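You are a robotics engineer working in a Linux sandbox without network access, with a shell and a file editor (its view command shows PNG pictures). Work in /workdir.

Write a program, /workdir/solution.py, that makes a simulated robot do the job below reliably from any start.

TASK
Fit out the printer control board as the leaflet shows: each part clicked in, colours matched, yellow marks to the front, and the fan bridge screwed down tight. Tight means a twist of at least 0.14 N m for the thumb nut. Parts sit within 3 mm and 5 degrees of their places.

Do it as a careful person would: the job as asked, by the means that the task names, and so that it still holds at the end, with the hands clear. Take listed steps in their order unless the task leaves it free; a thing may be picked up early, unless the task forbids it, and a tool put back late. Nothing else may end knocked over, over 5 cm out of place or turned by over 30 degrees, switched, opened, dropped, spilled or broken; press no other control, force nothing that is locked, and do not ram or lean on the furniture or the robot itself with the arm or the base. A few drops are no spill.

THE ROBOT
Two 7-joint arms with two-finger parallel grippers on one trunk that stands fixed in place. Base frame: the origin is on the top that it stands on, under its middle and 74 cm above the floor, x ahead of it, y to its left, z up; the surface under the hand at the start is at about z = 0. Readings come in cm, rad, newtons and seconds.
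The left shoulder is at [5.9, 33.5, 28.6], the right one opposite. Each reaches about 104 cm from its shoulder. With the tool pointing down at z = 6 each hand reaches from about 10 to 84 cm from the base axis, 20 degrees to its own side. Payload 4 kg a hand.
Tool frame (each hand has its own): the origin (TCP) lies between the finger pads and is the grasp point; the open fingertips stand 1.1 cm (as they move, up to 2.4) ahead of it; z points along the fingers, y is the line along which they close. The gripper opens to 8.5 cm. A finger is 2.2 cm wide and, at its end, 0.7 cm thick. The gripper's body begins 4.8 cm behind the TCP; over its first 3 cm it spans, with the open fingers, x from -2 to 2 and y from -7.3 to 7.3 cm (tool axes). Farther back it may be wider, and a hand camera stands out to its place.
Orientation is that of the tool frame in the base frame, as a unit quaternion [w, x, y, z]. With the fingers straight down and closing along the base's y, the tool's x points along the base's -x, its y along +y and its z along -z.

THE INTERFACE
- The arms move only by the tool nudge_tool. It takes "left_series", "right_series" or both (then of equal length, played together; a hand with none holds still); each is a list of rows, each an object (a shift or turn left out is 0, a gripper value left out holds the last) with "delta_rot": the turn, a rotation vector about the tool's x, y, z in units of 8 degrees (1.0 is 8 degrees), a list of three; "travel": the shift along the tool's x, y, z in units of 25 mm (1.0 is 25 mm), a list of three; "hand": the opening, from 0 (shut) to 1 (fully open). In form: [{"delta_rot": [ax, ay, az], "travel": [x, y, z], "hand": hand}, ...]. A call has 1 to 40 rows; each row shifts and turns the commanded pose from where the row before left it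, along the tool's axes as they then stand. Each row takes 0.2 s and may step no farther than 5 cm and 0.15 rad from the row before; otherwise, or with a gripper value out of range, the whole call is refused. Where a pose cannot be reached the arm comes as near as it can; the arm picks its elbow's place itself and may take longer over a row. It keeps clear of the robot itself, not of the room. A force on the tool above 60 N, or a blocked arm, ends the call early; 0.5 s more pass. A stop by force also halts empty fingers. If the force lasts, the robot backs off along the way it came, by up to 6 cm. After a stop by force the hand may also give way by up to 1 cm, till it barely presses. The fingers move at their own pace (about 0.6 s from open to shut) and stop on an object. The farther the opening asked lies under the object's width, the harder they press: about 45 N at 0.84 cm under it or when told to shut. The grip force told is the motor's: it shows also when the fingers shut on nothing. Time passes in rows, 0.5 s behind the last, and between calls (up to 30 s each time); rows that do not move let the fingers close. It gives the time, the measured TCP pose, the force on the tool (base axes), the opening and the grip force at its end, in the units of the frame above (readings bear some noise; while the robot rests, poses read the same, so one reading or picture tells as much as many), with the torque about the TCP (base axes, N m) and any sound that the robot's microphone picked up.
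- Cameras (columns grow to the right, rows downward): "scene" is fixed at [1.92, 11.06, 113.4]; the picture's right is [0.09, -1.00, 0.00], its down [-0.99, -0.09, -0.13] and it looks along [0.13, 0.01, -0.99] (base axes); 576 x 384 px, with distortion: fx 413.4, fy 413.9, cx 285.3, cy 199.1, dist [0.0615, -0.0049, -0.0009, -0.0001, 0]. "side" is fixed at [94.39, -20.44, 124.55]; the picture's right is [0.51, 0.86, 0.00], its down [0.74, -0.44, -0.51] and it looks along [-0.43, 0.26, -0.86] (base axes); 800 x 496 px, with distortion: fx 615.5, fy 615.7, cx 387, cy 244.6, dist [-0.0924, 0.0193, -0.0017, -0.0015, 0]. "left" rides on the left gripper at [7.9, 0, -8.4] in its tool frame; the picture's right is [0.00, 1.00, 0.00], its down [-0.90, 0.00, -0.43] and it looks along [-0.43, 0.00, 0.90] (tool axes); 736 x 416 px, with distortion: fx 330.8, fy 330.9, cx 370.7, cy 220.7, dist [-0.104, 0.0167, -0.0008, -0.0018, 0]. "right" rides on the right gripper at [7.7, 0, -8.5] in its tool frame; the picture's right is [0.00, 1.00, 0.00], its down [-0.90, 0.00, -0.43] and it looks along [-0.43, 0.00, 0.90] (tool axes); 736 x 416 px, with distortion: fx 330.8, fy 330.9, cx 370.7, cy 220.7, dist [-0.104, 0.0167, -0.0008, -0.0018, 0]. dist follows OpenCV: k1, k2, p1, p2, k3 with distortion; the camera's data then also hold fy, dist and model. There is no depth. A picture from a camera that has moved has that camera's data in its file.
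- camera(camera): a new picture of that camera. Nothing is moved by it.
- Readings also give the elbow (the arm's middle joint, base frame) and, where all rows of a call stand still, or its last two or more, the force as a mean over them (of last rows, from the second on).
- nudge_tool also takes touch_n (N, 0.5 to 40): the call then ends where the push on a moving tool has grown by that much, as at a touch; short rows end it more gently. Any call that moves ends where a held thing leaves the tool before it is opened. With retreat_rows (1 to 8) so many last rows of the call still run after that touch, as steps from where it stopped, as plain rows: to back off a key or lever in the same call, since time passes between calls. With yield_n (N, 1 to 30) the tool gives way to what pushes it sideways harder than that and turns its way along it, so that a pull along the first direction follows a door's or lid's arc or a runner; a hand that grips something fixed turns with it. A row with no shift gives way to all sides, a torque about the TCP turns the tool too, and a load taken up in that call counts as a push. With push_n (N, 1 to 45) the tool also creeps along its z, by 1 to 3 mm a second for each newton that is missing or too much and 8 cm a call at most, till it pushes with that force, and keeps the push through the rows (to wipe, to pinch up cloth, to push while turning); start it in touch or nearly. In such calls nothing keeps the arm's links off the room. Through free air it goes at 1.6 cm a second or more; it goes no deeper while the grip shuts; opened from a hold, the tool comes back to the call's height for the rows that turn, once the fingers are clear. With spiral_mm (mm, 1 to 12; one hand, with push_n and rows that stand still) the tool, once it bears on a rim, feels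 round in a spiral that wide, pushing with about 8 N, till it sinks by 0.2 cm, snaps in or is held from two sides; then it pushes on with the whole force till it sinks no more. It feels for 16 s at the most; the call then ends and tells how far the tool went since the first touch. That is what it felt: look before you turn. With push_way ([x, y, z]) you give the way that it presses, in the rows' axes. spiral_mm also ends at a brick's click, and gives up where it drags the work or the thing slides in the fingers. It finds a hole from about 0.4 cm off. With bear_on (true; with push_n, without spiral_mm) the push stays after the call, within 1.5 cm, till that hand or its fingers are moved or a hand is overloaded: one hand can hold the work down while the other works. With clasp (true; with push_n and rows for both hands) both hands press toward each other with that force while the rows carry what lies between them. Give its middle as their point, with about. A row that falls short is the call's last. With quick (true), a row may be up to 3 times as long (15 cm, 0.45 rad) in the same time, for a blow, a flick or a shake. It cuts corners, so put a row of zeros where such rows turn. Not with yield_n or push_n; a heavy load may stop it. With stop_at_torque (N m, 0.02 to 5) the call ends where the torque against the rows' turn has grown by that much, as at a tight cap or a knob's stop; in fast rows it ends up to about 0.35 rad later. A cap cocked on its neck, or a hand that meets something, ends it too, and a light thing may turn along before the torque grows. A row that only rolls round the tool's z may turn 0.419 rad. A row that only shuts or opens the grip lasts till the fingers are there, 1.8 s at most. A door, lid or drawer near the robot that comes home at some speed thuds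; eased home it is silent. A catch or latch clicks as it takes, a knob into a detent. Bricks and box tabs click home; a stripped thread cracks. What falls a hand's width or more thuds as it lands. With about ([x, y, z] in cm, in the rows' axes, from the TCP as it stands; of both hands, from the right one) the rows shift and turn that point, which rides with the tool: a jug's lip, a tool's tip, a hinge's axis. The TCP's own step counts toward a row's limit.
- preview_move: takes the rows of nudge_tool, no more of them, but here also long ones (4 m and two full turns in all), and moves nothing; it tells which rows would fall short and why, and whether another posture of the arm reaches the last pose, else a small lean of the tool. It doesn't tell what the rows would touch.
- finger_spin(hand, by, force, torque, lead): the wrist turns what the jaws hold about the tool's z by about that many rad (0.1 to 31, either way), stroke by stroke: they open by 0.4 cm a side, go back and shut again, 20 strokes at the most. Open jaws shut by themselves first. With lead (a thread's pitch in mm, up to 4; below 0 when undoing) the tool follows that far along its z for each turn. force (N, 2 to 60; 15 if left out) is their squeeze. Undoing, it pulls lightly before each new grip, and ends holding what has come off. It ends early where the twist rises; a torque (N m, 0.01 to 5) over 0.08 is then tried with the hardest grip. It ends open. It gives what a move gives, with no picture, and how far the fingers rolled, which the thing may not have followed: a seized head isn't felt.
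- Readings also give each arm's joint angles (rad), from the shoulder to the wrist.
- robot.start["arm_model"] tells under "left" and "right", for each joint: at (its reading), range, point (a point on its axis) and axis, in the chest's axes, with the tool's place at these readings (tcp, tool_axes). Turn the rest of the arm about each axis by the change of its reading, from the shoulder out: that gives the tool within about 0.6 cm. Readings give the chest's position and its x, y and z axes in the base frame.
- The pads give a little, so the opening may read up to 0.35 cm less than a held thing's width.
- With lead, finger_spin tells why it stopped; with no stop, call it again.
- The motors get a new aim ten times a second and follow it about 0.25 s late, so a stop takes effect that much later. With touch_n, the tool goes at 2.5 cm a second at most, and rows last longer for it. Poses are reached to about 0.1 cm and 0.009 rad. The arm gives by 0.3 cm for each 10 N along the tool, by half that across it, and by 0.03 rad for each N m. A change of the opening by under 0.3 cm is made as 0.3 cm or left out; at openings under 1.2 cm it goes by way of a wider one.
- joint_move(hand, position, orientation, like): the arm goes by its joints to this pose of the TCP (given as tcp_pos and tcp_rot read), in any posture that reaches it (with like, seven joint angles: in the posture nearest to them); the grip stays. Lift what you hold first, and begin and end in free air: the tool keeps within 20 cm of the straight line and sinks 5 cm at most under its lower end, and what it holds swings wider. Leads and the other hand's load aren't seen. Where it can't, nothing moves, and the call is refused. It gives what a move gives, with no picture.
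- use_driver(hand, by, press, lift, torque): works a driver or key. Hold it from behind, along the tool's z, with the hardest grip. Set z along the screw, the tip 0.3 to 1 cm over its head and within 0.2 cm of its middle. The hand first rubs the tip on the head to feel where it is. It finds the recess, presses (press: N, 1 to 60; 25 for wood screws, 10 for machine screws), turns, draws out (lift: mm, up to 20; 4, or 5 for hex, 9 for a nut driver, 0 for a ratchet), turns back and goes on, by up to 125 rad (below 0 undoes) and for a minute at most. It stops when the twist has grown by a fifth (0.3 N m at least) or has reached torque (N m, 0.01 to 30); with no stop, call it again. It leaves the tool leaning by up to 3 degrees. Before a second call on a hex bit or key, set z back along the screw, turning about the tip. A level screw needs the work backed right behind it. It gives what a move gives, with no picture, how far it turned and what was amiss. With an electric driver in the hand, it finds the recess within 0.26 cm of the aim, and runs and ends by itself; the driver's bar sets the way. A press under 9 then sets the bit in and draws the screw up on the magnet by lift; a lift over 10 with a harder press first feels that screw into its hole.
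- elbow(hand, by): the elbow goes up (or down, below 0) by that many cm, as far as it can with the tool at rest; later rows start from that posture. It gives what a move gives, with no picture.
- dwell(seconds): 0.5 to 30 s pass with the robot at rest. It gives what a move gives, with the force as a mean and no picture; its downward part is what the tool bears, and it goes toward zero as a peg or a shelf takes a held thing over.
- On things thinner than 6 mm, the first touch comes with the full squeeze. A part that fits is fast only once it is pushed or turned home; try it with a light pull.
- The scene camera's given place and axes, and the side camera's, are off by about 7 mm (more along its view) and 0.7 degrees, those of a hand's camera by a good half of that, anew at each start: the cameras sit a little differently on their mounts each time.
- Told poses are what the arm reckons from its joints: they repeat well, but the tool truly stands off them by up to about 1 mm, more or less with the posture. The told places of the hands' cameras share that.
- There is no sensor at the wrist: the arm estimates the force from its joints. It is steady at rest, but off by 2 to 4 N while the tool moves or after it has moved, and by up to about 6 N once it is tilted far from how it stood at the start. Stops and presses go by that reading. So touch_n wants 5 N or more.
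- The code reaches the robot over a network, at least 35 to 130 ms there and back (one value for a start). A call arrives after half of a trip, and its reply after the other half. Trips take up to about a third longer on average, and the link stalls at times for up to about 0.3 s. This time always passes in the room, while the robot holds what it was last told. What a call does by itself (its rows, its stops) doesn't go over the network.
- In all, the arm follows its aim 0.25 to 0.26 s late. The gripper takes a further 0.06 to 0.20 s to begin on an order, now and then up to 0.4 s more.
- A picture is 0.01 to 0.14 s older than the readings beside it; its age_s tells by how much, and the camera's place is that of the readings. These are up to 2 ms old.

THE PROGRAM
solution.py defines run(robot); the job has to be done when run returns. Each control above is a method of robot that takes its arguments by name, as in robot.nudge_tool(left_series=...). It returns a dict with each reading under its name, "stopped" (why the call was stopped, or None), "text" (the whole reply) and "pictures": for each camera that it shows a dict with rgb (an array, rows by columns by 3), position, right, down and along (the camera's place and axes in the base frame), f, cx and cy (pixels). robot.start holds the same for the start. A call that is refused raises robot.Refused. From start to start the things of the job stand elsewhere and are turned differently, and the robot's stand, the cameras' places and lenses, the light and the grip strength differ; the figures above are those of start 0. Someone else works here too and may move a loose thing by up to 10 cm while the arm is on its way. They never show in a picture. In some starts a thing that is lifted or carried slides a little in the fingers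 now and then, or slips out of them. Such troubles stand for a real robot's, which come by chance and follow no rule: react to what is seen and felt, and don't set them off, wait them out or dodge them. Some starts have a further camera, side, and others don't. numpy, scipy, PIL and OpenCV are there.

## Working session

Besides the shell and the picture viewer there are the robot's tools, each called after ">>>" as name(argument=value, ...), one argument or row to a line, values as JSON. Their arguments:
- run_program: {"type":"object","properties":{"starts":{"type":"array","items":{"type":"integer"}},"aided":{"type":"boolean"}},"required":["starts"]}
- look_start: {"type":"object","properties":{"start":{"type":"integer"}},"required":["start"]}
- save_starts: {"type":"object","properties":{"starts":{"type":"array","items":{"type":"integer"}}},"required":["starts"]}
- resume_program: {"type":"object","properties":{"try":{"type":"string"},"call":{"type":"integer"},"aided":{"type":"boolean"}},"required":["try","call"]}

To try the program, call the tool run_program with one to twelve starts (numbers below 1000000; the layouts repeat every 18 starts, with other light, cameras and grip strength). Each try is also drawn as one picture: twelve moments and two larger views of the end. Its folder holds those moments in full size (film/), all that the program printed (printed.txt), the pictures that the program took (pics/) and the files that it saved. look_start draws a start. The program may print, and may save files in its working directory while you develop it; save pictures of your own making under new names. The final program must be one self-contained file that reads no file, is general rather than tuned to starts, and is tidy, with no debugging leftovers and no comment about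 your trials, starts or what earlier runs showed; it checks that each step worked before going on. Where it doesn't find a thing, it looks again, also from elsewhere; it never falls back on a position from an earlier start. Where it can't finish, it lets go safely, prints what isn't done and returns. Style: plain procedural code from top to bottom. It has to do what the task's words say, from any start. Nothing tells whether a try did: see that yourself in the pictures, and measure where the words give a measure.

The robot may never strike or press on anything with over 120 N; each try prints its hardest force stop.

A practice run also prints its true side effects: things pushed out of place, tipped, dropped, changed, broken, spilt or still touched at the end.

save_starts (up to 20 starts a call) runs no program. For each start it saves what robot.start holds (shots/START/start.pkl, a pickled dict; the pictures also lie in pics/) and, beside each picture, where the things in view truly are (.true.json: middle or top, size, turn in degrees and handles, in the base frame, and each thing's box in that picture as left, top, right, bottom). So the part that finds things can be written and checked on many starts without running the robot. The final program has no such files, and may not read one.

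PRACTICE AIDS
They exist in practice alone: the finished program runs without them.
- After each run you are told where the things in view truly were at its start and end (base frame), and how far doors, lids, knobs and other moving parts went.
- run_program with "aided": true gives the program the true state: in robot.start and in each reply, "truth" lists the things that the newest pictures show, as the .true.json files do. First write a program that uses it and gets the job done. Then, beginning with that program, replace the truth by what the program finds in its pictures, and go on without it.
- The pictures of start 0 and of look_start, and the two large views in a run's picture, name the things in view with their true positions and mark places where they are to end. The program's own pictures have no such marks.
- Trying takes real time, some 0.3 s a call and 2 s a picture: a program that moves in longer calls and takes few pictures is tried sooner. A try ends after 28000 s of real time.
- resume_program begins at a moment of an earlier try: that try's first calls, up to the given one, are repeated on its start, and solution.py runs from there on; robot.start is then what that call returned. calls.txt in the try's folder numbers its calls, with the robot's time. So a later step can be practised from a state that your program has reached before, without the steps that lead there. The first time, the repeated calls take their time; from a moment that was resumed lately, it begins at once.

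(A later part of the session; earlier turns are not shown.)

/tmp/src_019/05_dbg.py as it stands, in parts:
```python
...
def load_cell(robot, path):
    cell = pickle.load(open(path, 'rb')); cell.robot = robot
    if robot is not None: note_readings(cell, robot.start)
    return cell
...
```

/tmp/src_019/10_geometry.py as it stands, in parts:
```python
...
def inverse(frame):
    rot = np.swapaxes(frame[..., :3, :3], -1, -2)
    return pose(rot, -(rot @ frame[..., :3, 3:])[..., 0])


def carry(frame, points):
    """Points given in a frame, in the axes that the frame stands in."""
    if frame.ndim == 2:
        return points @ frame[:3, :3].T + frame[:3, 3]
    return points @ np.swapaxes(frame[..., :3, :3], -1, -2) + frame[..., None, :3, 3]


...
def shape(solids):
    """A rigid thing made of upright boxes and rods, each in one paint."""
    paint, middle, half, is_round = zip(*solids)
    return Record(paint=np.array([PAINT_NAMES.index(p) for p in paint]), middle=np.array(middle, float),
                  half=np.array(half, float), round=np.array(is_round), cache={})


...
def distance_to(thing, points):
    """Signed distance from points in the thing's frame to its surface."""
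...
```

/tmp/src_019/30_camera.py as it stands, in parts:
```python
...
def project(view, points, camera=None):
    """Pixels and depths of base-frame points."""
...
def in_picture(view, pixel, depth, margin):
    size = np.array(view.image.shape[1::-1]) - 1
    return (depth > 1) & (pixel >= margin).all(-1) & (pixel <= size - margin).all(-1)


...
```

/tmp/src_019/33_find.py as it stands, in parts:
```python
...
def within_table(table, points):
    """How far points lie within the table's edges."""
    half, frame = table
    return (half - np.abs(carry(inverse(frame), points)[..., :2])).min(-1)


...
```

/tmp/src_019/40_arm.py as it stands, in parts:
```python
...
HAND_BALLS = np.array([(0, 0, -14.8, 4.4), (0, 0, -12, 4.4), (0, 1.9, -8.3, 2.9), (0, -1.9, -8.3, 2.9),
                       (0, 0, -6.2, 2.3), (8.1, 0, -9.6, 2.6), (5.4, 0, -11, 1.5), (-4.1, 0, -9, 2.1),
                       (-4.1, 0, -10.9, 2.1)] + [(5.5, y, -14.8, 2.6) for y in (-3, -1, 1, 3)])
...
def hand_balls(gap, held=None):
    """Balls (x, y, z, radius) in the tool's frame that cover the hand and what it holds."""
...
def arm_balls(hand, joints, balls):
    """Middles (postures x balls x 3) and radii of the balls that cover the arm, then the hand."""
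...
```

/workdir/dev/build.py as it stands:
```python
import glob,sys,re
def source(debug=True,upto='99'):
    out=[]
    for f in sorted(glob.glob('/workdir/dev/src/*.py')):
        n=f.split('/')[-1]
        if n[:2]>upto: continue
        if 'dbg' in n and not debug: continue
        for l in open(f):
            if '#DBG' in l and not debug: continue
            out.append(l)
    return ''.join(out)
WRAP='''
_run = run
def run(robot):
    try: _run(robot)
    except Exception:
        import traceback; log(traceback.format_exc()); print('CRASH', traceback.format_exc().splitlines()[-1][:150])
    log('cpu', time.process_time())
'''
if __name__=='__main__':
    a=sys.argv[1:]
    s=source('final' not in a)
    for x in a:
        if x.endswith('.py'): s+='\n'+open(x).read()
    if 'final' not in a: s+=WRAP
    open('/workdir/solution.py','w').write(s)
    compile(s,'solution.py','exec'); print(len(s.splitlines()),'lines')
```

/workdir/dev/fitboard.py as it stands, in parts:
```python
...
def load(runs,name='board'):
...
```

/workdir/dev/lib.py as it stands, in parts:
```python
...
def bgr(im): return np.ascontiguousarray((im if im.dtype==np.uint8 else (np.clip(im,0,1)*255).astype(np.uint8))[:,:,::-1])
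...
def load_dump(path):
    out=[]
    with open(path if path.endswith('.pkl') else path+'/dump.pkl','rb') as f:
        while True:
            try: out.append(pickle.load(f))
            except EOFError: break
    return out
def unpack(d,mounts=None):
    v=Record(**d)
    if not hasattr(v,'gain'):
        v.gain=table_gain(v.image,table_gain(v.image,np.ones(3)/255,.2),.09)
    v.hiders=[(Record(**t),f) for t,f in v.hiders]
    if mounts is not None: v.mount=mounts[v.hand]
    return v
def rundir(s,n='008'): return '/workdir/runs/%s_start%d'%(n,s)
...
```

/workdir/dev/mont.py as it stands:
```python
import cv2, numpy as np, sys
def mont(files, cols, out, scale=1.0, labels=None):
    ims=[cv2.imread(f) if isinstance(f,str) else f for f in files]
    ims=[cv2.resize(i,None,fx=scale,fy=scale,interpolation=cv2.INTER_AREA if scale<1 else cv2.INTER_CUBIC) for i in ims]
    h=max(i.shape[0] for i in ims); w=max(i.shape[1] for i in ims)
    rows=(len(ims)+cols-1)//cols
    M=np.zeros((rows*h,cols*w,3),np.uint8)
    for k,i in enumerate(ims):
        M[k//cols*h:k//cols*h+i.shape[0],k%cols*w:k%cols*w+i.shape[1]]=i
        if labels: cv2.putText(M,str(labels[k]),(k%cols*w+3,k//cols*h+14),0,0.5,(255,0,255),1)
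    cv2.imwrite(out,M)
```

```bash
cd /workdir/runs/019_start122; ls; grep -n "stopped'" log.txt | cut -c1-260 | grep -v "touch\|torque asked\|sank\|spiral" | head -30; tail -5 printed.txt
```

```text
after_0.pkl
after_1.pkl
after_10.pkl
after_11.pkl
after_2.pkl
after_3.pkl
after_4.pkl
after_5.pkl
after_6.pkl
after_7.pkl
after_8.pkl
after_9.pkl
calls.txt
dump.pkl
film
film.png
log.txt
pics
printed.txt
solution.py
studied.pkl
85:[ 334| 763]    reply {'stopped': 'stopped in row 7 (right hand): the arm was blocked (forearm on something outside); the commanded pose is now the measured one', 'hardest press of base, trunk or arm so far': '49 N', 'stops so far': 1}
157:[ 449| 896]    reply {'stopped': "stopped in row 8 (left hand): the force on the tool changed by as much as was asked; the commanded pose now lies on the row's line, as far along as the tool got", 'hardest press of base, trunk or arm so far': '49 N', 'stop
211:[ 522|1005]    reply {'stopped': "stopped in row 7 (right hand): the force on the tool changed by as much as was asked; the commanded pose now lies on the row's line, as far along as the tool got", 'hardest press of base, trunk or arm so far': '49 N', 'sto
310:[ 662|1204]    reply {'stopped': "stopped in row 8 (left hand): the force on the tool changed by as much as was asked; the commanded pose now lies on the row's line, as far along as the tool got", 'hardest press of base, trunk or arm so far': '49 N', 'stop
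351:[ 726|1306]    reply {'stopped': 'stopped in row 4 (left hand): the held thing left the tool; the commanded pose is now the measured one', 'hardest press of base, trunk or arm so far': '49 N', 'stops so far': 1}
417:[ 836|1461]    reply {'stopped': "stopped in row 9 (left hand): the force on the tool changed by as much as was asked; the commanded pose now lies on the row's line, as far along as the tool got", 'hardest press of base, trunk or arm so far': '49 N', 'stop
424:[ 847|1470]    reply {'stopped': 'stopped in row 33 (right hand): the force on the tool passed its limit at 61 N (the readings are from after the stop); the commanded pose is now the measured one', 'hardest press of base, trunk or arm so far': '49 N', 'sto
427:[ 851|1475]    reply {'stopped': 'stopped in row 2 (right hand): the force on the tool passed its limit at 66 N (the readings are from after the stop); the commanded pose is now the measured one', 'hardest press of base, trunk or arm so far': '49 N', 'stop
602:[1230|2051]    reply {'stopped': "stopped in row 9 (left hand): the force on the tool changed by as much as was asked; the commanded pose now lies on the row's line, as far along as the tool got", 'hardest press of base, trunk or arm so far': '49 N', 'stop
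645:[1304|2147]    reply {'stopped': 'stopped in row 4 (right hand): the arm was blocked; the commanded pose is now the measured one', 'hardest press of base, trunk or arm so far': '49 N', 'stops so far': '4, the hardest at 66 N'}
647:[1306|2151]    reply {'stopped': 'stopped in row 4 (right hand): the arm was blocked; the commanded pose is now the measured one', 'hardest press of base, trunk or arm so far': '49 N', 'stops so far': '5, the hardest at 66 N'}
684:[1361|2215]    reply {'stopped': "stopped in row 9 (left hand): the force on the tool changed by as much as was asked; the commanded pose now lies on the row's line, as far along as the tool got", 'hardest press of base, trunk or arm so far': '49 N', 'stop
710:[1416|2291]    reply {'stopped': "stopped in row 15 (left hand): the force on the tool changed by as much as was asked; the commanded pose now lies on the row's line, as far along as the tool got", 'hardest press of base, trunk or arm so far': '49 N', 'sto
739:[1465|2359]    reply {'stopped': "stopped in row 14 (right hand): the force on the tool changed by as much as was asked; the commanded pose now lies on the row's line, as far along as the tool got", 'hardest press of base, trunk or arm so far': '49 N', 'st
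763:[1497|2403]    reply {'stopped': 'stopped in row 7 (right hand): the held thing left the tool; the commanded pose is now the measured one', 'hardest press of base, trunk or arm so far': '49 N', 'stops so far': '5, the hardest at 66 N'}
undone ['fan bridge', 'left thumb nut', 'right thumb nut']
```

```bash
cd /workdir/runs/019_start123; grep -n "==== right thumb" log.txt; awk '/==== left thumb/{f=1} f' log.txt | cut -c1-240 | head -70
```

```text
369:[1692|2700] ==== right thumb nut
[1429|2377] ==== left thumb nut
[1436|2388]    looked right 2 [ 41.7  -55.33   0.66] tilt 0.65 colours 2.95 edges 0.50
[1436|2390]    pick plan right value 8.88 hold 0.83 bite 0.91 direct 4.99 pass 0.00 w 2.15 3.25 lean 0.65 jaw [ 0.71 -0.71  0.  ] way [ 0.  0. -1.] 6
[1442|2397]    before grip [-0.09  0.08 -0.  ] 3.07 0.28
[1449|2403]    grip right 2.16 for 2.15
[1451|2408]    in hand [ 0.03 -0.02 -0.  ] [-0.02  0.05  0.  ] colours 2.49 edges 0.49 [3.93 3.59]
[1457|2414]    board seen [-0.3  0.2 -0. ] [0.   0.   0.57] 0.54
[1460|2417]    reply {'stopped': "stopped in row 5 (right hand): the force on the tool changed by as much as was asked; the commanded pose now lies on the row's line, as far along as the tool got"}
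[1474|2432]    reply {'stopped': 'stopped in row 5 (right hand): it sank and bears again, or is held from two sides; the commanded pose is now the measured one', 'the right tool went since the first touch': [-0.28, -0.05, -0.54]}
[1475|2433]       push 8 {'spiral_mm': 3} sank 0.54 [ 1.2 -1.  -0.8]
[1475|2433]    sunk to [ 0.06 -0.2   0.47] of 0.95
[1479|2437]    grip right 2.03 for 2.15
[1528|2474]    reply {'fingers rolled': 12.566, 'strokes': 5}
[1587|2534]    reply {'fingers rolled': 12.566, 'strokes': 5}
[1649|2637]    reply {'fingers rolled': 8.971, 'strokes': 7}
[1675|2674]    reply {'stopped': 'the twist at the wrist rose to the torque asked for', 'fingers rolled': 2.653, 'strokes': 4}
[1689|2697]    reply {'stopped': 'the twist at the wrist rose to the torque asked for', 'fingers rolled': 0.384, 'strokes': 2}
[1692|2700] saved after_13 calls 0
[1692|2700] ==== right thumb nut
[1696|2708]    looked right 2 [ 40.14 -22.68   0.66] tilt 0.65 colours 2.79 edges 0.36
[1696|2711]    pick plan right value 8.87 hold 0.83 bite 0.91 direct 4.99 pass 0.00 w 2.15 3.25 lean 0.65 jaw [-0.71  0.71  0.  ] way [-0. -0. -1.] 8
[1704|2718]    before grip [-0.22 -0.12  0.  ] 3.23 0.22
[1711|2724]    grip right 2.21 for 2.15
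[1714|2727]    in hand [-0.02 -0.01  0.  ] [0.   0.13 0.  ] colours 2.36 edges 0.38 [3.63 2.97]
[1716|2732]    board seen [ 0.07 -0.26 -0.  ] [-0.   0.   0.7] 0.63
[1720|2736]    reply {'stopped': "stopped in row 7 (right hand): the force on the tool changed by as much as was asked; the commanded pose now lies on the row's line, as far along as the tool got"}
[1739|2756]    reply {'the right tool went since the first touch': [0.14, 0.16, -0.26]}
[1739|2756]       push 8 {'spiral_mm': 3} sank 0.25 [0.4 4.2 8.8]
[1739|2756]    sunk to [-0.13  0.06  0.29] of 0.95
[1740|2759]    reply {'stopped': 'stopped in row 7 (right hand): the held thing left the tool; the commanded pose is now the measured one'}
[1740|2759]    SLIPPED Slipped()
[1740|2759]    search right thumb nut [ 39.03 -15.35   0.  ]
[1836|2883]    search right thumb nut [ 39.03 -15.35   0.  ]
[1922|2989]    search right thumb nut [ 39.03 -15.35   0.  ]
[2011|3108]    search right thumb nut [ 39.03 -15.35   0.  ]
[2097|3226]    search right thumb nut [ 39.03 -15.35   0.  ]
[2183|3337]    search right thumb nut [ 39.03 -15.35   0.  ]
[2270|3450] GAVE UP right thumb nut
[2270|3450] saved after_14 calls 0
[2276|3455] END ['right thumb nut']
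[2276|3455] cpu 304.14
```

```bash
cd /workdir/runs/019_start122; sed -n '70,100p;412,440p;635,660p' log.txt | sed "s/'hardest press of base, trunk or arm so far': '49 N', //; s/reply {'stops so far[^}]*}//" | grep -v '^\[.*\] *$' | cut -c1-230; sed -n 1,14p log.txt | cut -c1-400
```

```text
[ 265| 677]    reply {'heard': 'snap'}
[ 265| 677]    sunk to [-0.24 -0.04 -0.04] of 0.60 clicks 1
[ 274| 686]    pressed [ 0.02  0.01 -0.04] [-5.6 -4.7 19.2] 1
[ 276| 688] saved after_1 calls 0
[ 276| 688] ==== blue stepper driver
[ 297| 712]    looked left 2 [51.29 56.23  0.71] tilt 103.09 colours 2.16 edges 0.80
[ 297| 713]    pick plan left value 5.83 hold 0.55 bite 1.39 direct 0.00 pass 2.66 w 2.04 3.14 lean 13.00 jaw [-0. -1. -0.] way [-1.  0.  0.] 5
[ 310| 727]    before grip [-0.09 -0.06  0.  ] 1.89 0.98
[ 316| 732]    grip left 2.04 for 2.04
[ 334| 763]    reply {'stopped': 'stopped in row 7 (right hand): the arm was blocked (forearm on something outside); the commanded pose is now the measured one', 'stops so far': 1}
[ 828|1455]    sunk to [-0.    0.03 -0.48] of 0.64 clicks 1
[ 836|1461]    reply {'stopped': "stopped in row 9 (left hand): the force on the tool changed by as much as was asked; the commanded pose now lies on the row's line, as far along as the tool got", 'stops so far': 1}
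[ 838|1463]    pressed [ 0.19 -0.16 -0.06] [-2.1  1.2 21.2] 1
[ 839|1464] saved after_6 calls 0
[ 839|1464] ==== blue fuse
[ 847|1470]    reply {'stopped': 'stopped in row 33 (right hand): the force on the tool passed its limit at 61 N (the readings are from after the stop); the commanded pose is now the measured one', 'stops so far': '2, the hardest 
[ 851|1475]    reply {'stopped': 'stopped in row 2 (right hand): the force on the tool passed its limit at 66 N (the readings are from after the stop); the commanded pose is now the measured one', 'stops so far': '3, the hardest a
[1294|2134]    before grip [-0.02  0.02  0.  ] 2.98 0.54
[1299|2138]    grip right 1.84 for 1.85
[1304|2147]    reply {'stopped': 'stopped in row 4 (right hand): the arm was blocked; the commanded pose is now the measured one', 'stops so far': '4, the hardest at 66 N'}
[1306|2151]    reply {'stopped': 'stopped in row 4 (right hand): the arm was blocked; the commanded pose is now the measured one', 'stops so far': '5, the hardest at 66 N'}
[1330|2182]    grip left 2.04 for 2.03
[  33|  58] board [100, 436, -226, -122]
[  33|  59] clutter [[32, -25, 69, 17, 29], [12, -20, 29, -4, 7], [2, -14, 21, 5, 16], [-3, -11, 0, -8, 5], [51, 32, 54, 34, 4]]
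[  33|  62]       level fits [([48.0, 4.0], 0.28), ([48.0, 4.0], 0.28), ([47.0, 3.0], 0.29), ([23.0, 13.0], 0.08), ([23.0, 13.0], 0.08), ([22.0, 12.0], 0.08)]
[  76| 130] calibrate 13 14 8 [-0.14  0.28  0.5  -0.01  0.01  0.    0.07 -0.21  0.09 -0.   -0.01 -0.   -0.09  0.13  0.    0.   -0.    0.01] [0.7, 0.9, 0.3, 0.4, 0.3, 0.4, 0.5, 0.8, 0.6, 2.4, 0.4, 0.4, 0.3] [0.7, 0.6, 0.7, 0.7, 0.8, 0.8, 0.8, 0.7]
[  76| 136]       level fits [([47.0, 4.0], 0.59), ([47.0, 4.0], 0.54), ([46.0, 3.0], 0.5), ([1.0, -8.0], 0.16), ([1.0, -8.0], 0.16), ([1.0, -8.0], 0.16)]
[  76| 139] leaflet 0.59 [47.13  4.12  0.  ]
[  76| 153]       level fits [([12.0, -4.0], 0.4), ([38.0, -6.0], 0.03), ([48.0, -19.0], 0.0), ([12.0, -4.0], 0.57), ([38.0, -7.0], 0.04), ([47.0, -20.0], 0.01)]
[  76| 153] holder 0.57 [12.21 -3.88  0.  ]
[  76| 176]       level fits [([21.0, -13.0], 0.02), ([21.0, -12.0], 0.1), ([22.0, -12.0], 0.01)]
[  76| 176] rest True 0.10 [ 20.72 -12.32   0.  ]
[  76| 176] bridge 3.15 0.85 [ 20.7  -12.36   1.43]
[  76| 388]    candidate processor module 11.84 [52.68 32.1   0.65] 
[  76| 388]    candidate relay 9.92 [34.75 29.7   0.79] 
[  76| 388]    candidate orange terminal block 8.50 [ 25.84 -25.31   0.7 ] 
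```

View /workdir/runs/019_start122/film.png

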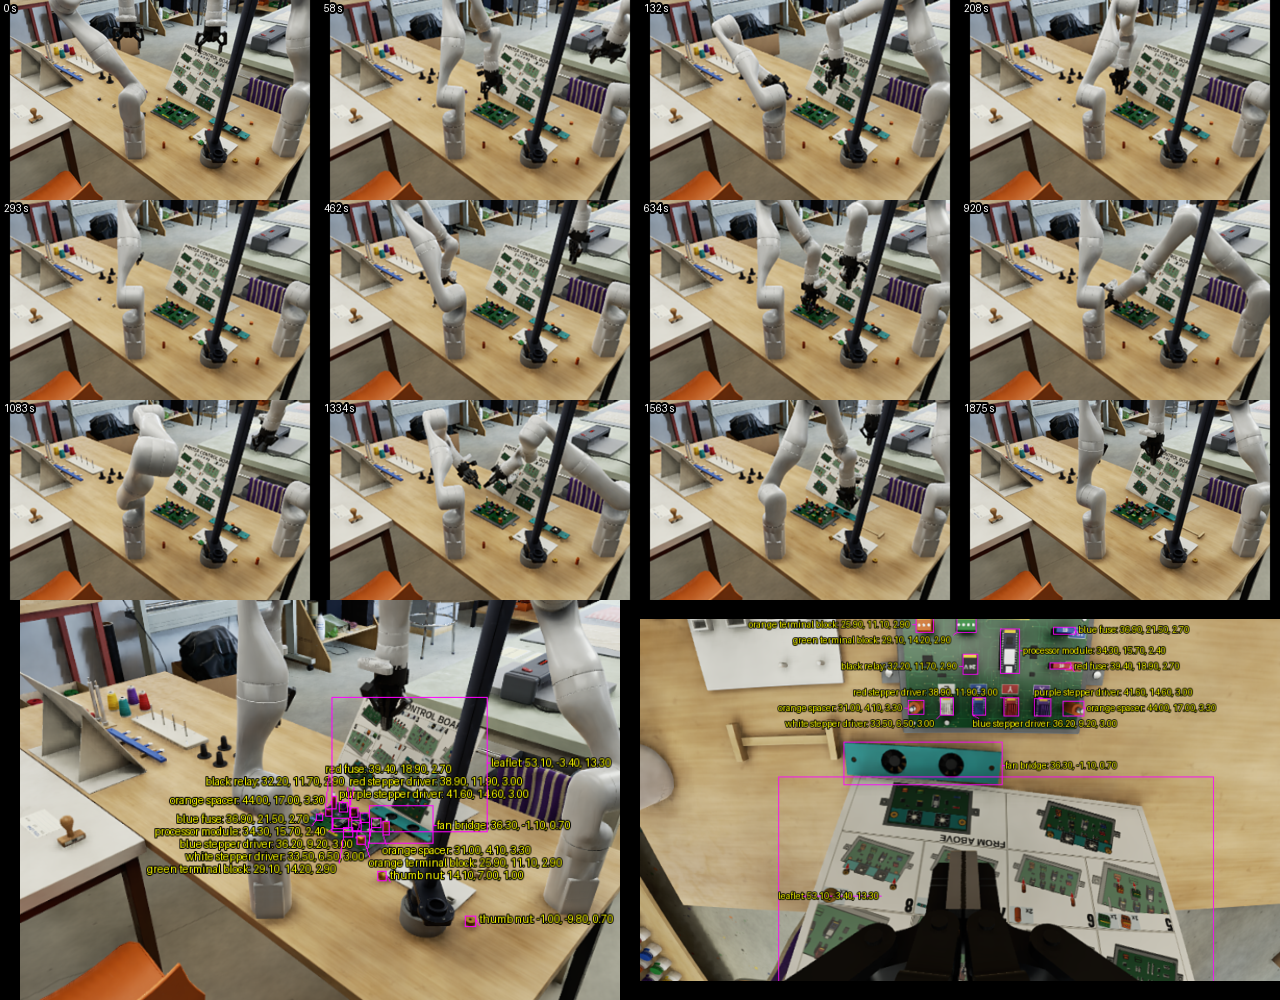

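```bash
cd /workdir/runs/019_start122; f(){ sed "s/, 'hardest press of base, trunk or arm so far': '49 N'//; s/'hardest press of base, trunk or arm so far': '49 N', //; s/reply {'stops so far[^}]*}//" | grep -v '^\[[^]]*\] *$' | cut -c1-200; }; sed -n '80,125p' log.txt | f; echo ...; sed -n '420,450p' log.txt | f; echo ...;  sed -n '635,665p' log.txt | f; head -3 calls.txt; awk '$0 ~ / 3[23][0-9]\.[0-9]/' calls.txt | head -20 | cut -c1-200
```

```text
[ 297| 713]    pick plan left value 5.83 hold 0.55 bite 1.39 direct 0.00 pass 2.66 w 2.04 3.14 lean 13.00 jaw [-0. -1. -0.] way [-1.  0.  0.] 5
[ 310| 727]    before grip [-0.09 -0.06  0.  ] 1.89 0.98
[ 316| 732]    grip left 2.04 for 2.04
[ 318| 738]    in hand [-0.13  0.   -0.  ] [ 0.08  0.09 -0.08] colours 2.04 edges 0.76 [3.89 3.1 ]
[ 318| 739]    hand-over plan bite [0.91 0.85 0.85] w [1.2  0.92 0.92] [6.19 5.63 5.63] 25 [ 32.7  -30.21   5.73] tip z [0.   0.25 0.77] jaw [ 0. -1.  0.]
[ 334| 763]    reply {'stopped': 'stopped in row 7 (right hand): the arm was blocked (forearm on something outside); the commanded pose is now the measured one', 'stops so far': 1}
[ 338| 769]       no route right False [ 4.   -1.62]
[ 340| 771]       no route right False [ 4.   -1.62]
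[ 342| 773]       no route right False [ 4.   -1.62]
[ 344| 776]       no route right False [ 4.   -1.62]
[ 352| 784]    set down [ 32.38 -28.7    0.71]
[ 367| 801]    looked right 2 [ 32.4  -28.69   0.71] tilt 103.09 colours 2.27 edges 0.73
[ 367| 802]    pick plan right value 6.08 hold 0.55 bite 1.39 direct 0.00 pass 2.66 w 2.04 3.14 lean 13.00 jaw [-0. -1. -0.] way [-1.  0.  0.] 8
[ 374| 810]    before grip [0.   0.02 0.  ] 2.34 0.95
[ 379| 813]    grip right 2.04 for 2.04
[ 381| 817]    in hand [-0.11 -0.   -0.  ] [ 0.03  0.33 -0.02] colours 2.27 edges 0.74 [4.08 3.08]
[ 381| 818]    hand-over plan bite [0.79 0.79 0.79] w [1.2  0.92 0.92] [6.13 5.57 5.57] 25 [53.83 20.44  6.17] tip z [0.   0.25 0.89] jaw [ 0. -1.  0.]
...
[ 838|1463]    pressed [ 0.19 -0.16 -0.06] [-2.1  1.2 21.2] 1
[ 839|1464] saved after_6 calls 0
[ 839|1464] ==== blue fuse
[ 847|1470]    reply {'stopped': 'stopped in row 33 (right hand): the force on the tool passed its limit at 61 N (the readings are from after the stop); the commanded pose is now the measured one', 's
[ 850|1472]    search blue fuse [ 33.42 -22.82   0.21]
[ 851|1475]    reply {'stopped': 'stopped in row 2 (right hand): the force on the tool passed its limit at 66 N (the readings are from after the stop); the commanded pose is now the measured one', 'st
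[ 883|1527]    candidate blue fuse 4.95 [ 33.43 -22.8    0.21] 
[ 894|1545]    looked right 2 [ 33.44 -22.75   0.21] tilt 86.68 colours 3.76 edges 0.89
[ 894|1547]    pick plan right value 4.09 hold 0.28 bite 0.25 direct 0.00 pass 1.79 w 1.85 2.95 lean 0.00 jaw [-1. -0.  0.] way [ 0.   -1.   -0.06] 7
[ 901|1557]    before grip [-0.03  0.01 -0.  ] 3.96 0.99
...
[1294|2134]    before grip [-0.02  0.02  0.  ] 2.98 0.54
[1299|2138]    grip right 1.84 for 1.85
[1301|2142]    in hand [-0.1 -0.   0. ] [ 0.01  0.19 -0.01] colours 1.12 edges 0.85 [3.09 2.04]
[1301|2143]    hand-over plan bite [0.91 0.91 0.91] w [2.03 1.4  1.4 ] [6.28 5.7  5.7 ] 25 [32.   33.39  6.4 ] tip z [0.   0.   0.46] jaw [1. 0. 0.]
[1304|2147]    reply {'stopped': 'stopped in row 4 (right hand): the arm was blocked; the commanded pose is now the measured one', 'stops so far': '4, the hardest at 66 N'}
[1306|2151]    reply {'stopped': 'stopped in row 4 (right hand): the arm was blocked; the commanded pose is now the measured one', 'stops so far': '5, the hardest at 66 N'}
[1320|2174]    offered [ 0.28 -0.02 -0.02] [-0.23 -1.08 -0.71] colours 1.93 edges 0.96 [4.06 3.38 0.79 2.39 0.8 ]
[1330|2182]    grip left 2.04 for 2.03
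[1333|2186]    in hand [ 0.01 -0.    0.  ] [ 0.02 -0.75 -0.03] colours 2.29 edges 0.25 [3.36 3.13]
1 0.5 s preview_move
2 2.4 s nudge_tool
3 2.4 s camera
191 328.2 s nudge_tool
192 330.6 s nudge_tool
193 331.7 s nudge_tool
194 331.9 s preview_move
195 333.7 s nudge_tool
196 336.2 s nudge_tool
197 336.3 s preview_move
198 337.5 s nudge_tool
199 338.2 s nudge_tool
200 338.4 s preview_move
201 339.5 s nudge_tool
```

```bash
cd /workdir/dev; cat t_util.py; cat lib.py | head -60; awk '$2>838 && $2<853 || $2>1300 && $2<1312' ../runs/019_start122/calls.txt
```

```text
def patch(cell):
    for p,q in zip(cell.parts,make_parts()):
        for k,v in vars(q).items():
            if k in ('thing','turns') or not hasattr(p,k): setattr(p,k,v)
    if not hasattr(cell,'clicks'): cell.clicks=0
def nut_truth(cell,hand):
    take_view(cell,hand)
    return [(t['centre'],t['yaw'],t['tilt']) for t in cell.truth if 'nut' in t['name'] and t['centre'][2]>4]
import sys,pickle,time,json,glob,os
sys.path.insert(0,'/workdir/dev')
from build import source
open('/tmp/_src.py','w').write(source())
exec(compile(source(),'/tmp/_src.py','exec'))
from mont import mont
np.set_printoptions(precision=3,suppress=True,linewidth=170)
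def Rq(q): return Rotation.from_quat([q[1],q[2],q[3],q[0]]).as_matrix()
def bgr(im): return np.ascontiguousarray((im if im.dtype==np.uint8 else (np.clip(im,0,1)*255).astype(np.uint8))[:,:,::-1])
def overlay(view,thing,frame,size=None,out=400,step=0.06,color=(255,0,255),gamma=.8):
    cam=camera_pose(view); eye=cam[:3,3]
    s,pl,_=edge_points(thing,carry(inverse(frame),eye),step)
    P=carry(frame,thing.middle[s]+thing.half[s]*pl)
    vis=paint_along(thing,frame,eye,unit(P-eye),view.hiders)[0]>np.linalg.norm(P-eye,axis=1)-.03
    px,d=project(view,P); ok=in_picture(view,px,d,-20); px,vis=(px[ok],vis[ok]) if ok.any() else (px,vis)
    c=(px.min(0)+px.max(0))/2; w=size or (px.max(0)-px.min(0)).max()*1.35+10
    k=out/w; M=np.array([[-k,0,out/2+k*c[0]],[0,-k,out/2+k*c[1]]])
    im=cv2.warpAffine(bgr((view.image/255.)**gamma),M,(out,out),flags=cv2.INTER_CUBIC)
    for u in px[vis]@M[:,:2].T+M[:,2]:
        if 0<=u[0]<out-1 and 0<=u[1]<out-1: im[int(round(u[1])),int(round(u[0]))]=color
    return im
def load_dump(path):
    out=[]
    with open(path if path.endswith('.pkl') else path+'/dump.pkl','rb') as f:
        while True:
            try: out.append(pickle.load(f))
            except EOFError: break
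    return out
def unpack(d,mounts=None):
    v=Record(**d)
    if not hasattr(v,'gain'):
        v.gain=table_gain(v.image,table_gain(v.image,np.ones(3)/255,.2),.09)
    v.hiders=[(Record(**t),f) for t,f in v.hiders]
    if mounts is not None: v.mount=mounts[v.hand]
    return v
def rundir(s,n='008'): return '/workdir/runs/%s_start%d'%(n,s)
def crop(v,p,size,out=260):
    px,d=project(v,np.array([p],float)); c=px[0]; k=out/(330.8/d[0]*size); M=np.array([[-k,0,out/2+k*c[0]],[0,-k,out/2+k*c[1]]])
    return cv2.warpAffine(bgr(v.image),M,(out,out),flags=cv2.INTER_CUBIC)
def log(*a): print(' '.join(np.array2string(x, precision=3, suppress_small=True, max_line_width=200) if isinstance(x, np.ndarray) else ('%.2f' % x if isinstance(x, (float, np.floating)) else str(x)) for x in a))
def dump(*a): pass
def load_views(s,n='008',mounts=None):
    hands=[Record(name=h,mount=np.zeros(6) if mounts is None else mounts[k].copy()) for k,h in enumerate(('left','right'))]
    V=[unpack(d,{h.name:h.mount for h in hands}) for nm,c,d in load_dump(rundir(s,n)) if nm=='view']
    if not hasattr(V[0],'tool'):
        for h in hands:
            d=np.array([inverse(v.read)@v.told for v in V if v.hand==h.name]); h.camera=pose(Rotation.from_matrix(d[:,:3,:3]).mean().as_matrix(),np.median(d[:,:3,3],0))
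            for v in V:
                if v.hand==h.name: v.tool=v.told@inverse(h.camera); v.hiders=[(finger_shape(v.gap),v.tool)]
    return hands,V
def yaw_of(F): return np.arctan2(F[1,0],F[0,0])/DEG
def kind_shape(n):
    w=n.split()
    if 'driver' in n: return driver_shape(w[0])
    if 'relay' in n: return relay_shape()
    if 'processor' in n: return processor_shape()
    if 'fuse' in n: return fuse_shape(w[0])
    if 'terminal' in n: return terminal_shape(w[0],2.03 if w[0]=='green' else 1.51)
    if 'spacer' in n: return spacer_shape()
    if 'nut' in n: return nut_shape()
530 838.1 s nudge_tool
531 839.4 s nudge_tool
532 840.1 s preview_move
533 847.2 s nudge_tool
534 849.7 s nudge_tool
535 850.4 s preview_move
536 851.3 s nudge_tool
537 852.5 s nudge_tool
538 852.7 s preview_move
845 1301.1 s nudge_tool
846 1301.2 s camera
847 1302.4 s preview_move
848 1303.8 s nudge_tool
849 1304.9 s dwell
850 1305.1 s preview_move
851 1306.3 s nudge_tool
852 1307.4 s dwell
853 1307.6 s preview_move
854 1310.5 s nudge_tool
855 1311.7 s nudge_tool
856 1311.8 s preview_move
```

```bash
cd /workdir/dev; cat > /tmp/tx.py <<'E'
def run(robot):
    cell=load_cell(robot,'/workdir/runs/019_start122/studied.pkl')
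    for h in cell.hands:
        print(h.name,'joints',np.round(h.joints,3).tolist(),'tool',np.round(h.tool[:3,3],1),np.round(h.tool[:3,2],2),'force',h.force)
        m,r=arm_balls(h,h.joints,hand_balls(h.gap))
        for name,tf in list(cell.furniture.items())+[('clutter',c) for c in cell.clutter]:
            d=distance_to(tf[0],carry(inverse(tf[1]),m[0]))-r; k=d[2:].argmin()+2
            if d[k]<4: print('   ',name,round(d[k],2),'ball',k,m[0,k].round(1),r[k])
    print(robot.start['text'][:600])
    for c in ('scene','side'):
        try: robot.camera(camera=c)
        except Exception as e: print(e)
E
python3 build.py /tmp/tx.py
```

```text
2544 lines
```

>>> resume_program(
  try="019_start122",
  call=195,
)

```text
start 122: the program ran to its end; ended at 334 s after 2 calls; force stops 0; side effects: cb blue driver is still touched; picture: runs/020_start122/film.png
truly, at the start (base frame, cm): orange spacer middle [8.6, 20.2, 1.7], turned 6.0 degrees; orange spacer middle [-2.4, -18.6, 1.7], turned -42.0 degrees; fan bridge middle [20.7, -12.2, 2.1], turned -135.0 degrees; purple stepper driver middle [59.6, 29.2, 0.7], turned -125.0 degrees; red stepper driver middle [50.7, 21.1, 0.7], turned -40.0 degrees; blue stepper driver middle [51.2, 56.2, 0.7], turned 61.0 degrees; white stepper driver middle [43.9, 47.0, 0.7], turned 46.0 degrees; processor module middle [52.7, 32.2, 0.7], turned 52.0 degrees; black relay middle [34.8, 29.9, 0.8], turned 1.0 degrees; red fuse middle [19.6, -2.3, 0.8], turned 16.0 degrees; blue fuse middle [33.4, -22.7, 0.2], turned -10.0 degrees; green terminal block middle [10.5, 2.8, 1.0], turned 133.0 degrees; orange terminal block middle [25.9, -25.2, 0.7], turned -106.0 degrees; thumb nut middle [-1.0, -9.8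, 0.7], turned 125.0 degrees; thumb nut middle [14.1, 7.0, 1.0], turned 35.0 degrees; leaflet middle [53.1, -3.4, 13.3], turned -142.0 degrees
truly, at the end (base frame, cm): orange spacer middle [8.6, 20.2, 1.7], turned 6.0 degrees; orange spacer middle [-2.4, -18.6, 1.7], turned -42.0 degrees; fan bridge middle [20.7, -12.2, 2.1], turned -135.0 degrees; purple stepper driver middle [41.6, 14.6, 3.0], turned -135.0 degrees; red stepper driver middle [38.9, 11.9, 3.0], turned -135.0 degrees; blue stepper driver middle [33.2, -30.6, 5.8], turned 120.0 degrees; white stepper driver middle [43.9, 47.0, 0.7], turned 46.0 degrees; processor module middle [52.7, 32.2, 0.7], turned 52.0 degrees; black relay middle [34.8, 29.9, 0.8], turned 1.0 degrees; red fuse middle [19.6, -2.3, 0.8], turned 16.0 degrees; blue fuse middle [33.4, -22.7, 0.2], turned -10.0 degrees; green terminal block middle [10.5, 2.8, 1.0], turned 133.0 degrees; orange terminal block middle [25.9, -25.2, 0.7], turned -106.0 degrees; thumb nut middle [-1.0, -9.8, 0.7], turned 125.0 degrees; thumb nut middle [14.1, 7.0, 1.0], turned 35.0 degrees; bridge rest middle [20.7, -12.2, 0.7], turned -135.0 degrees
left joints [0.731, 1.065, -0.918, 1.484, 1.396, 0.796, 2.033] tool [ 32.3 -29.1   6.9] [ 0.23 -0.38 -0.9 ] force [1.  2.4 0.5]
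right joints [-0.876, 0.677, -0.278, 1.536, -0.11, 1.414, 2.51] tool [ 38.9 -51.3  17. ] [-0.2   0.48 -0.86] force [-2.4  0.5 -4.1]
clock: 333.7
left_tcp_pos: [32.28, -29.07, 6.87]
left_tcp_rot: [0.199, 0.487, 0.843, -0.113]
left_contact_force: [1.0, 2.4, 0.5]
left_wrist_torque: [-0.29, 0.18, -0.05]
left_finger_gap: 2.04
left_gripper_force: 33.9
left_joint angles: [0.731, 1.065, -0.918, 1.484, 1.396, 0.796, 2.033]
left_elbow: [33.7, 9.18, 49.42]
right_tcp_pos: [38.86, -51.29, 17.05]
right_tcp_rot: [-0.23, 0.58, 0.77, 0.137]
right_contact_force: [-2.4, 0.5, -4.1]
right_wrist_torque: [0.2, -0.26, -0.09]
right_finger_gap: 3.67
right_gripper_force: 0.0
right_joint angles: [-0.876, 0.677, -0.278, 1.536, -0.11, 1.414, 2.51]
righ
```

```bash
cd /workdir/runs/020_start122; ls pics; cd /workdir/dev; cat > /tmp/m.py <<'E'
import cv2,glob,numpy as np
fs=sorted(glob.glob('/workdir/runs/020_start122/pics/*.png'))[-2:]+[sorted(glob.glob('/workdir/runs/020_start122/film/*'))[-1]]
ims=[cv2.imread(f) for f in fs]; print(fs)
ims=[cv2.resize(i,(int(i.shape[1]*500/i.shape[0]),500)) for i in ims]
cv2.imwrite('/tmp/a.png',np.hstack(ims[:2]) if len(ims)>2 else np.hstack(ims))
E
python3 /tmp/m.py; ls /workdir/runs/020_start122/film
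```

```text
227_scene.json
227_scene.png
228_side.json
228_side.png
['/workdir/runs/020_start122/pics/227_scene.png', '/workdir/runs/020_start122/pics/228_side.png', '/workdir/runs/020_start122/film/11_334s.png']
00_0s.png
01_18s.png
02_44s.png
03_67s.png
04_115s.png
05_140s.png
06_156s.png
07_182s.png
08_220s.png
09_261s.png
10_309s.png
11_334s.png
```

View /workdir/runs/020_start122/film.png

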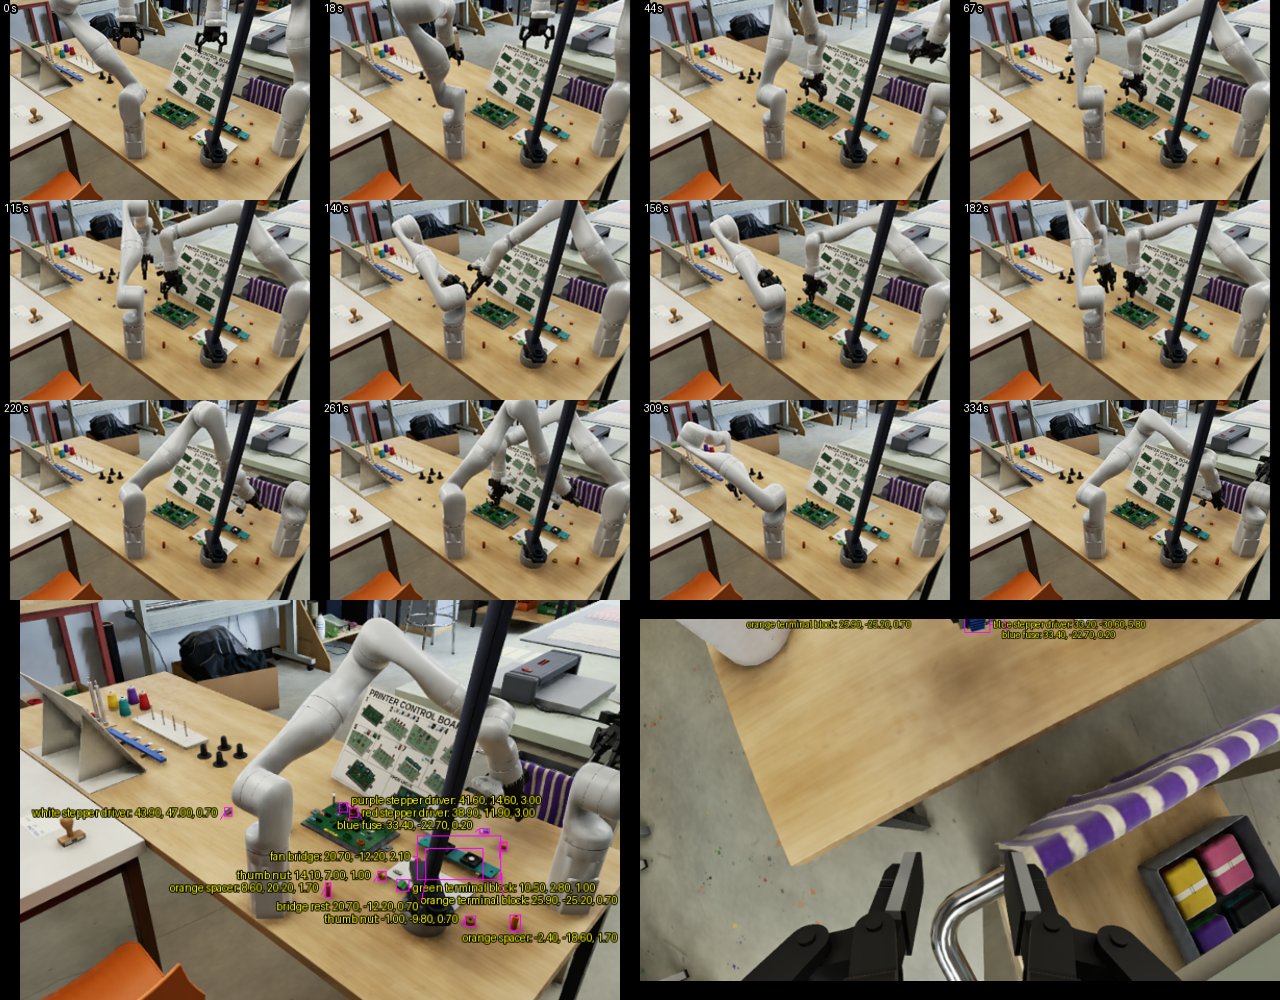

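View /tmp/a.png

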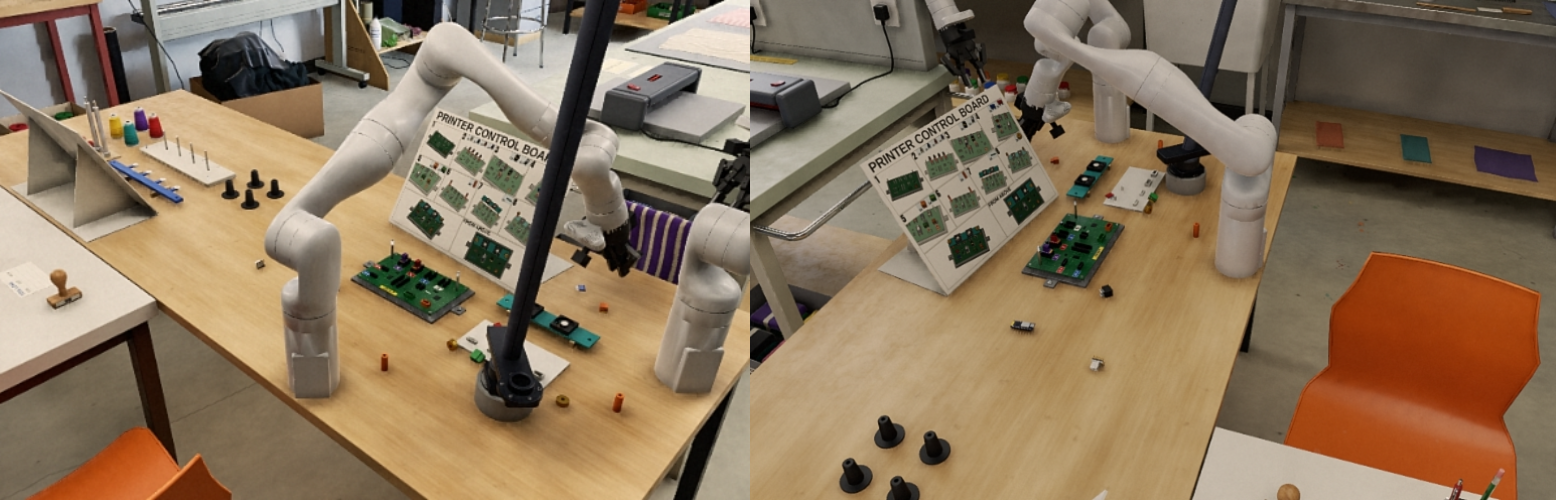

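```bash
cd /workdir/dev; export OMP_NUM_THREADS=1; cat > /tmp/m.py <<'E'
from lib import *
cell=load_cell(None,'/workdir/runs/019_start122/studied.pkl')
h=cell.hands[1]; j=np.array([-0.876, 0.677, -0.278, 1.536, -0.11, 1.414, 2.51])
m,r=arm_balls(h,j,HAND_BALLS); print(np.c_[m[0],r,within_table(cell.table,m[0])].round(1))
print(cell.table)
for n in ('227_scene','228_side'): print(json.load(open('/workdir/runs/020_start122/pics/%s.json'%n)))
V=[unpack(d) for nm,c,d in load_dump(rundir(122,'019')) if nm=='view']
P=np.array([[40,-65,45.],[45,-66,30],[30,-60,55]])
for k,v in enumerate(V):
    px,d=project(v,P); ok=in_picture(v,px,d,0)
    if ok.any(): print(k,v.hand,v.tag,px.round(),d.round())
E
PYTHONPATH=. python3 /tmp/m.py | head -70; grep -n "right_elbow" -r /workdir/runs/020_start122/printed.txt
```

```text
Traceback (most recent call last):
  File "/tmp/m.py", line 1, in <module>
    from lib import *
  File "/workdir/dev/lib.py", line 5, in <module>
    exec(compile(source(),'/tmp/_src.py','exec'))
    ~~~~^^^^^^^^^^^^^^^^^^^^^^^^^^^^^^^^^^^^^^^^^
  File "/tmp/_src.py", line 9, in <module>
    import cv2
ModuleNotFoundError: No module named 'cv2'
```

>>> look_start(
  start=122,
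)

```text
clock: 0.0
left_tcp_pos: [40.73, 35.99, 36.18]
left_tcp_rot: [0.0, 0.0, 1.0, -0.001]
left_contact_force: [0.0, 0.0, 0.0]
left_wrist_torque: [0.0, 0.0, 0.0]
left_finger_gap: 8.52
left_gripper_force: 0.1
left_joint angles: [1.958, -0.632, 1.292, 1.62, 0.607, 1.693, 2.499]
left_elbow: [16.1, 55.2, 62.9]
right_tcp_pos: [37.5, -2.69, 34.89]
right_tcp_rot: [0.0, 0.0, 1.0, 0.0]
right_contact_force: [0.0, 0.0, 0.0]
right_wrist_torque: [0.0, 0.0, 0.0]
right_finger_gap: 8.52
right_gripper_force: 0.0
right_joint angles: [0.761, 0.3, -0.003, 1.365, 0.0, 1.477, 2.379]
right_elbow: [15.41, -24.79, 68.8]
chest position: [0.01, -0.01, 28.57]
chest axes: [[1.0, 0.0004, 0.0], [-0.0004, 1.0, 0.0], [0.0, 0.0, 1.0]]
pictures: runs/021_start122/pics/000_scene.png, runs/021_start122/pics/000_right.png, runs/021_start122/pics/000_left.png, runs/021_start122/pics/000_side.png
```

```bash
cd /workdir/dev; export OMP_NUM_THREADS=1; echo "[$PYTHONPATH]"; PYTHONPATH=.:$PYTHONPATH python3 /tmp/m.py | cut -c1-400 | head -70
```

```text
[[  5.6 -33.4  28.6   7.    6.2]
 [  7.6 -35.8  32.5   6.3   6. ]
 [  9.7 -38.2  36.4   6.3   5.7]
 [ 11.7 -40.6  40.4   6.3   5.4]
 [ 13.7 -43.1  44.3   6.3   5.1]
 [ 15.6 -45.4  48.4   6.    4.9]
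 [ 17.8 -48.   52.6   6.    4.6]
 [ 20.  -50.7  56.9   6.    4.3]
 [ 22.4 -53.5  61.5   7.2   2.3]
 [ 26.2 -55.6  58.4   5.6  -1.9]
 [ 29.8 -57.7  55.6   5.6  -5.9]
 [ 33.  -59.4  53.    4.9  -9.3]
 [ 35.9 -61.   50.7   4.9 -12.6]
 [ 38.8 -62.7  48.4   4.9 -15.8]
 [ 41.8 -64.3  46.    4.9 -19. ]
 [ 44.9 -66.1  43.5   5.9 -22.5]
 [ 44.1 -64.1  39.9   5.2 -20.5]
 [ 43.3 -62.1  36.4   4.4 -18.5]
 [ 42.5 -60.1  32.8   4.4 -16.5]
 [ 41.8 -58.3  29.7   4.4 -14.8]
 [ 41.2 -57.   27.3   4.4 -13.4]
 [ 42.3 -54.7  24.    2.9 -12.6]
 [ 38.7 -55.8  24.2   2.9 -10.8]
 [ 40.1 -54.2  22.3   2.3 -10.7]
 [ 39.  -49.1  29.4   2.6  -6.3]
 [ 39.8 -52.1  29.2   1.5  -8.9]
 [ 41.6 -59.   22.6   2.1 -15.1]
 [ 41.9 -59.9  24.2   2.1 -16. ]
 [ 37.7 -54.7  32.7   2.6  -9.3]
 [ 39.6 -54.1  32.6   2.6 -10.2]
 [ 41.5 -53.5  32.5   2.6 -11.1]
 [ 43.4 -52.9  32.3   2.6 -12.1]]
(array([63.917, 40.16 ]), array([[ 0.711, -0.703,  0.   , 38.389],
       [ 0.703,  0.711,  0.   , 15.559],
       [ 0.   ,  0.   ,  1.   ,  0.   ],
       [ 0.   ,  0.   ,  0.   ,  1.   ]]))
{'position': [-86.83, 23.84, 84.34], 'right': [-0.022, -0.9998, 0.0], 'down': [-0.5328, 0.0117, -0.8462], 'along': [0.846, -0.0186, -0.5329], 'f': 523.4, 'cx': 285.3, 'cy': 199.1, 'fy': 524.0, 'dist': [0.0615, -0.0049, -0.0009, -0.0001, 0], 'model': 'radial', 'age_s': 0.123}
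{'position': [71.83, 120.38, 84.29], 'right': [-0.899, 0.4379, 0.0], 'down': [0.2612, 0.5361, -0.8028], 'along': [-0.3516, -0.7217, -0.5963], 'f': 637.5, 'cx': 387.0, 'cy': 244.6, 'fy': 637.8, 'dist': [-0.0924, 0.0193, -0.0017, -0.0015, 0], 'model': 'radial', 'age_s': 0.097}
69 left red fuse [[ -11.  371.]
 [  70.  357.]
 [-113.  361.]] [68. 78. 57.]
70 left red fuse [[  2. 377.]
 [ 84. 363.]
 [-97. 367.]] [66. 77. 56.]
71 left red fuse [[  -9.  391.]
 [  77.  374.]
 [-121.  385.]] [64. 74. 53.]
96 left survey [[ -34.  386.]
 [  55.  368.]
 [-136.  383.]] [64. 75. 53.]
97 left survey [[ -24.  397.]
 [  66.  377.]
 [-136.  396.]] [62. 73. 51.]
98 left survey [[ -38.  408.]
 [  57.  386.]
 [-137.  412.]] [60. 71. 48.]
```

```bash
cd /workdir/dev; export OMP_NUM_THREADS=1; cat > /tmp/m.py <<'E'
from lib import *
V=[unpack(d) for nm,c,d in load_dump(rundir(122,'019')) if nm=='view']
P=np.array([[45,-66,43.],[45,-70,30],[45,-70,15],[45,-70,0]])
out=[]
for k,v in enumerate(V):
    px,d=project(v,P); ok=in_picture(v,px,d,0)
    if ok.sum()>=2 and len(out)<30:
        im=bgr(v.image).copy()
        for u in px: cv2.circle(im,tuple(int(a) for a in u),5,(255,0,255),2)
        out.append((ok.sum(),k,im)); 
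print([(a,b) for a,b,c in out])
out.sort(key=lambda o:-o[0])
ims=[o[2] for o in out[:12:3]]
while len(ims)<4: ims.append(ims[0]*0)
cv2.imwrite('/tmp/a.png',np.vstack([np.hstack(ims[:2]),np.hstack(ims[2:4])]))
E
PYTHONPATH=.:$PYTHONPATH python3 /tmp/m.py | cut -c1-400
```

```text
[(np.int64(2), 8), (np.int64(2), 9), (np.int64(4), 69), (np.int64(4), 70), (np.int64(4), 71), (np.int64(2), 78), (np.int64(2), 79), (np.int64(2), 80), (np.int64(2), 90), (np.int64(3), 96), (np.int64(4), 97), (np.int64(3), 98), (np.int64(2), 112), (np.int64(2), 138)]
```

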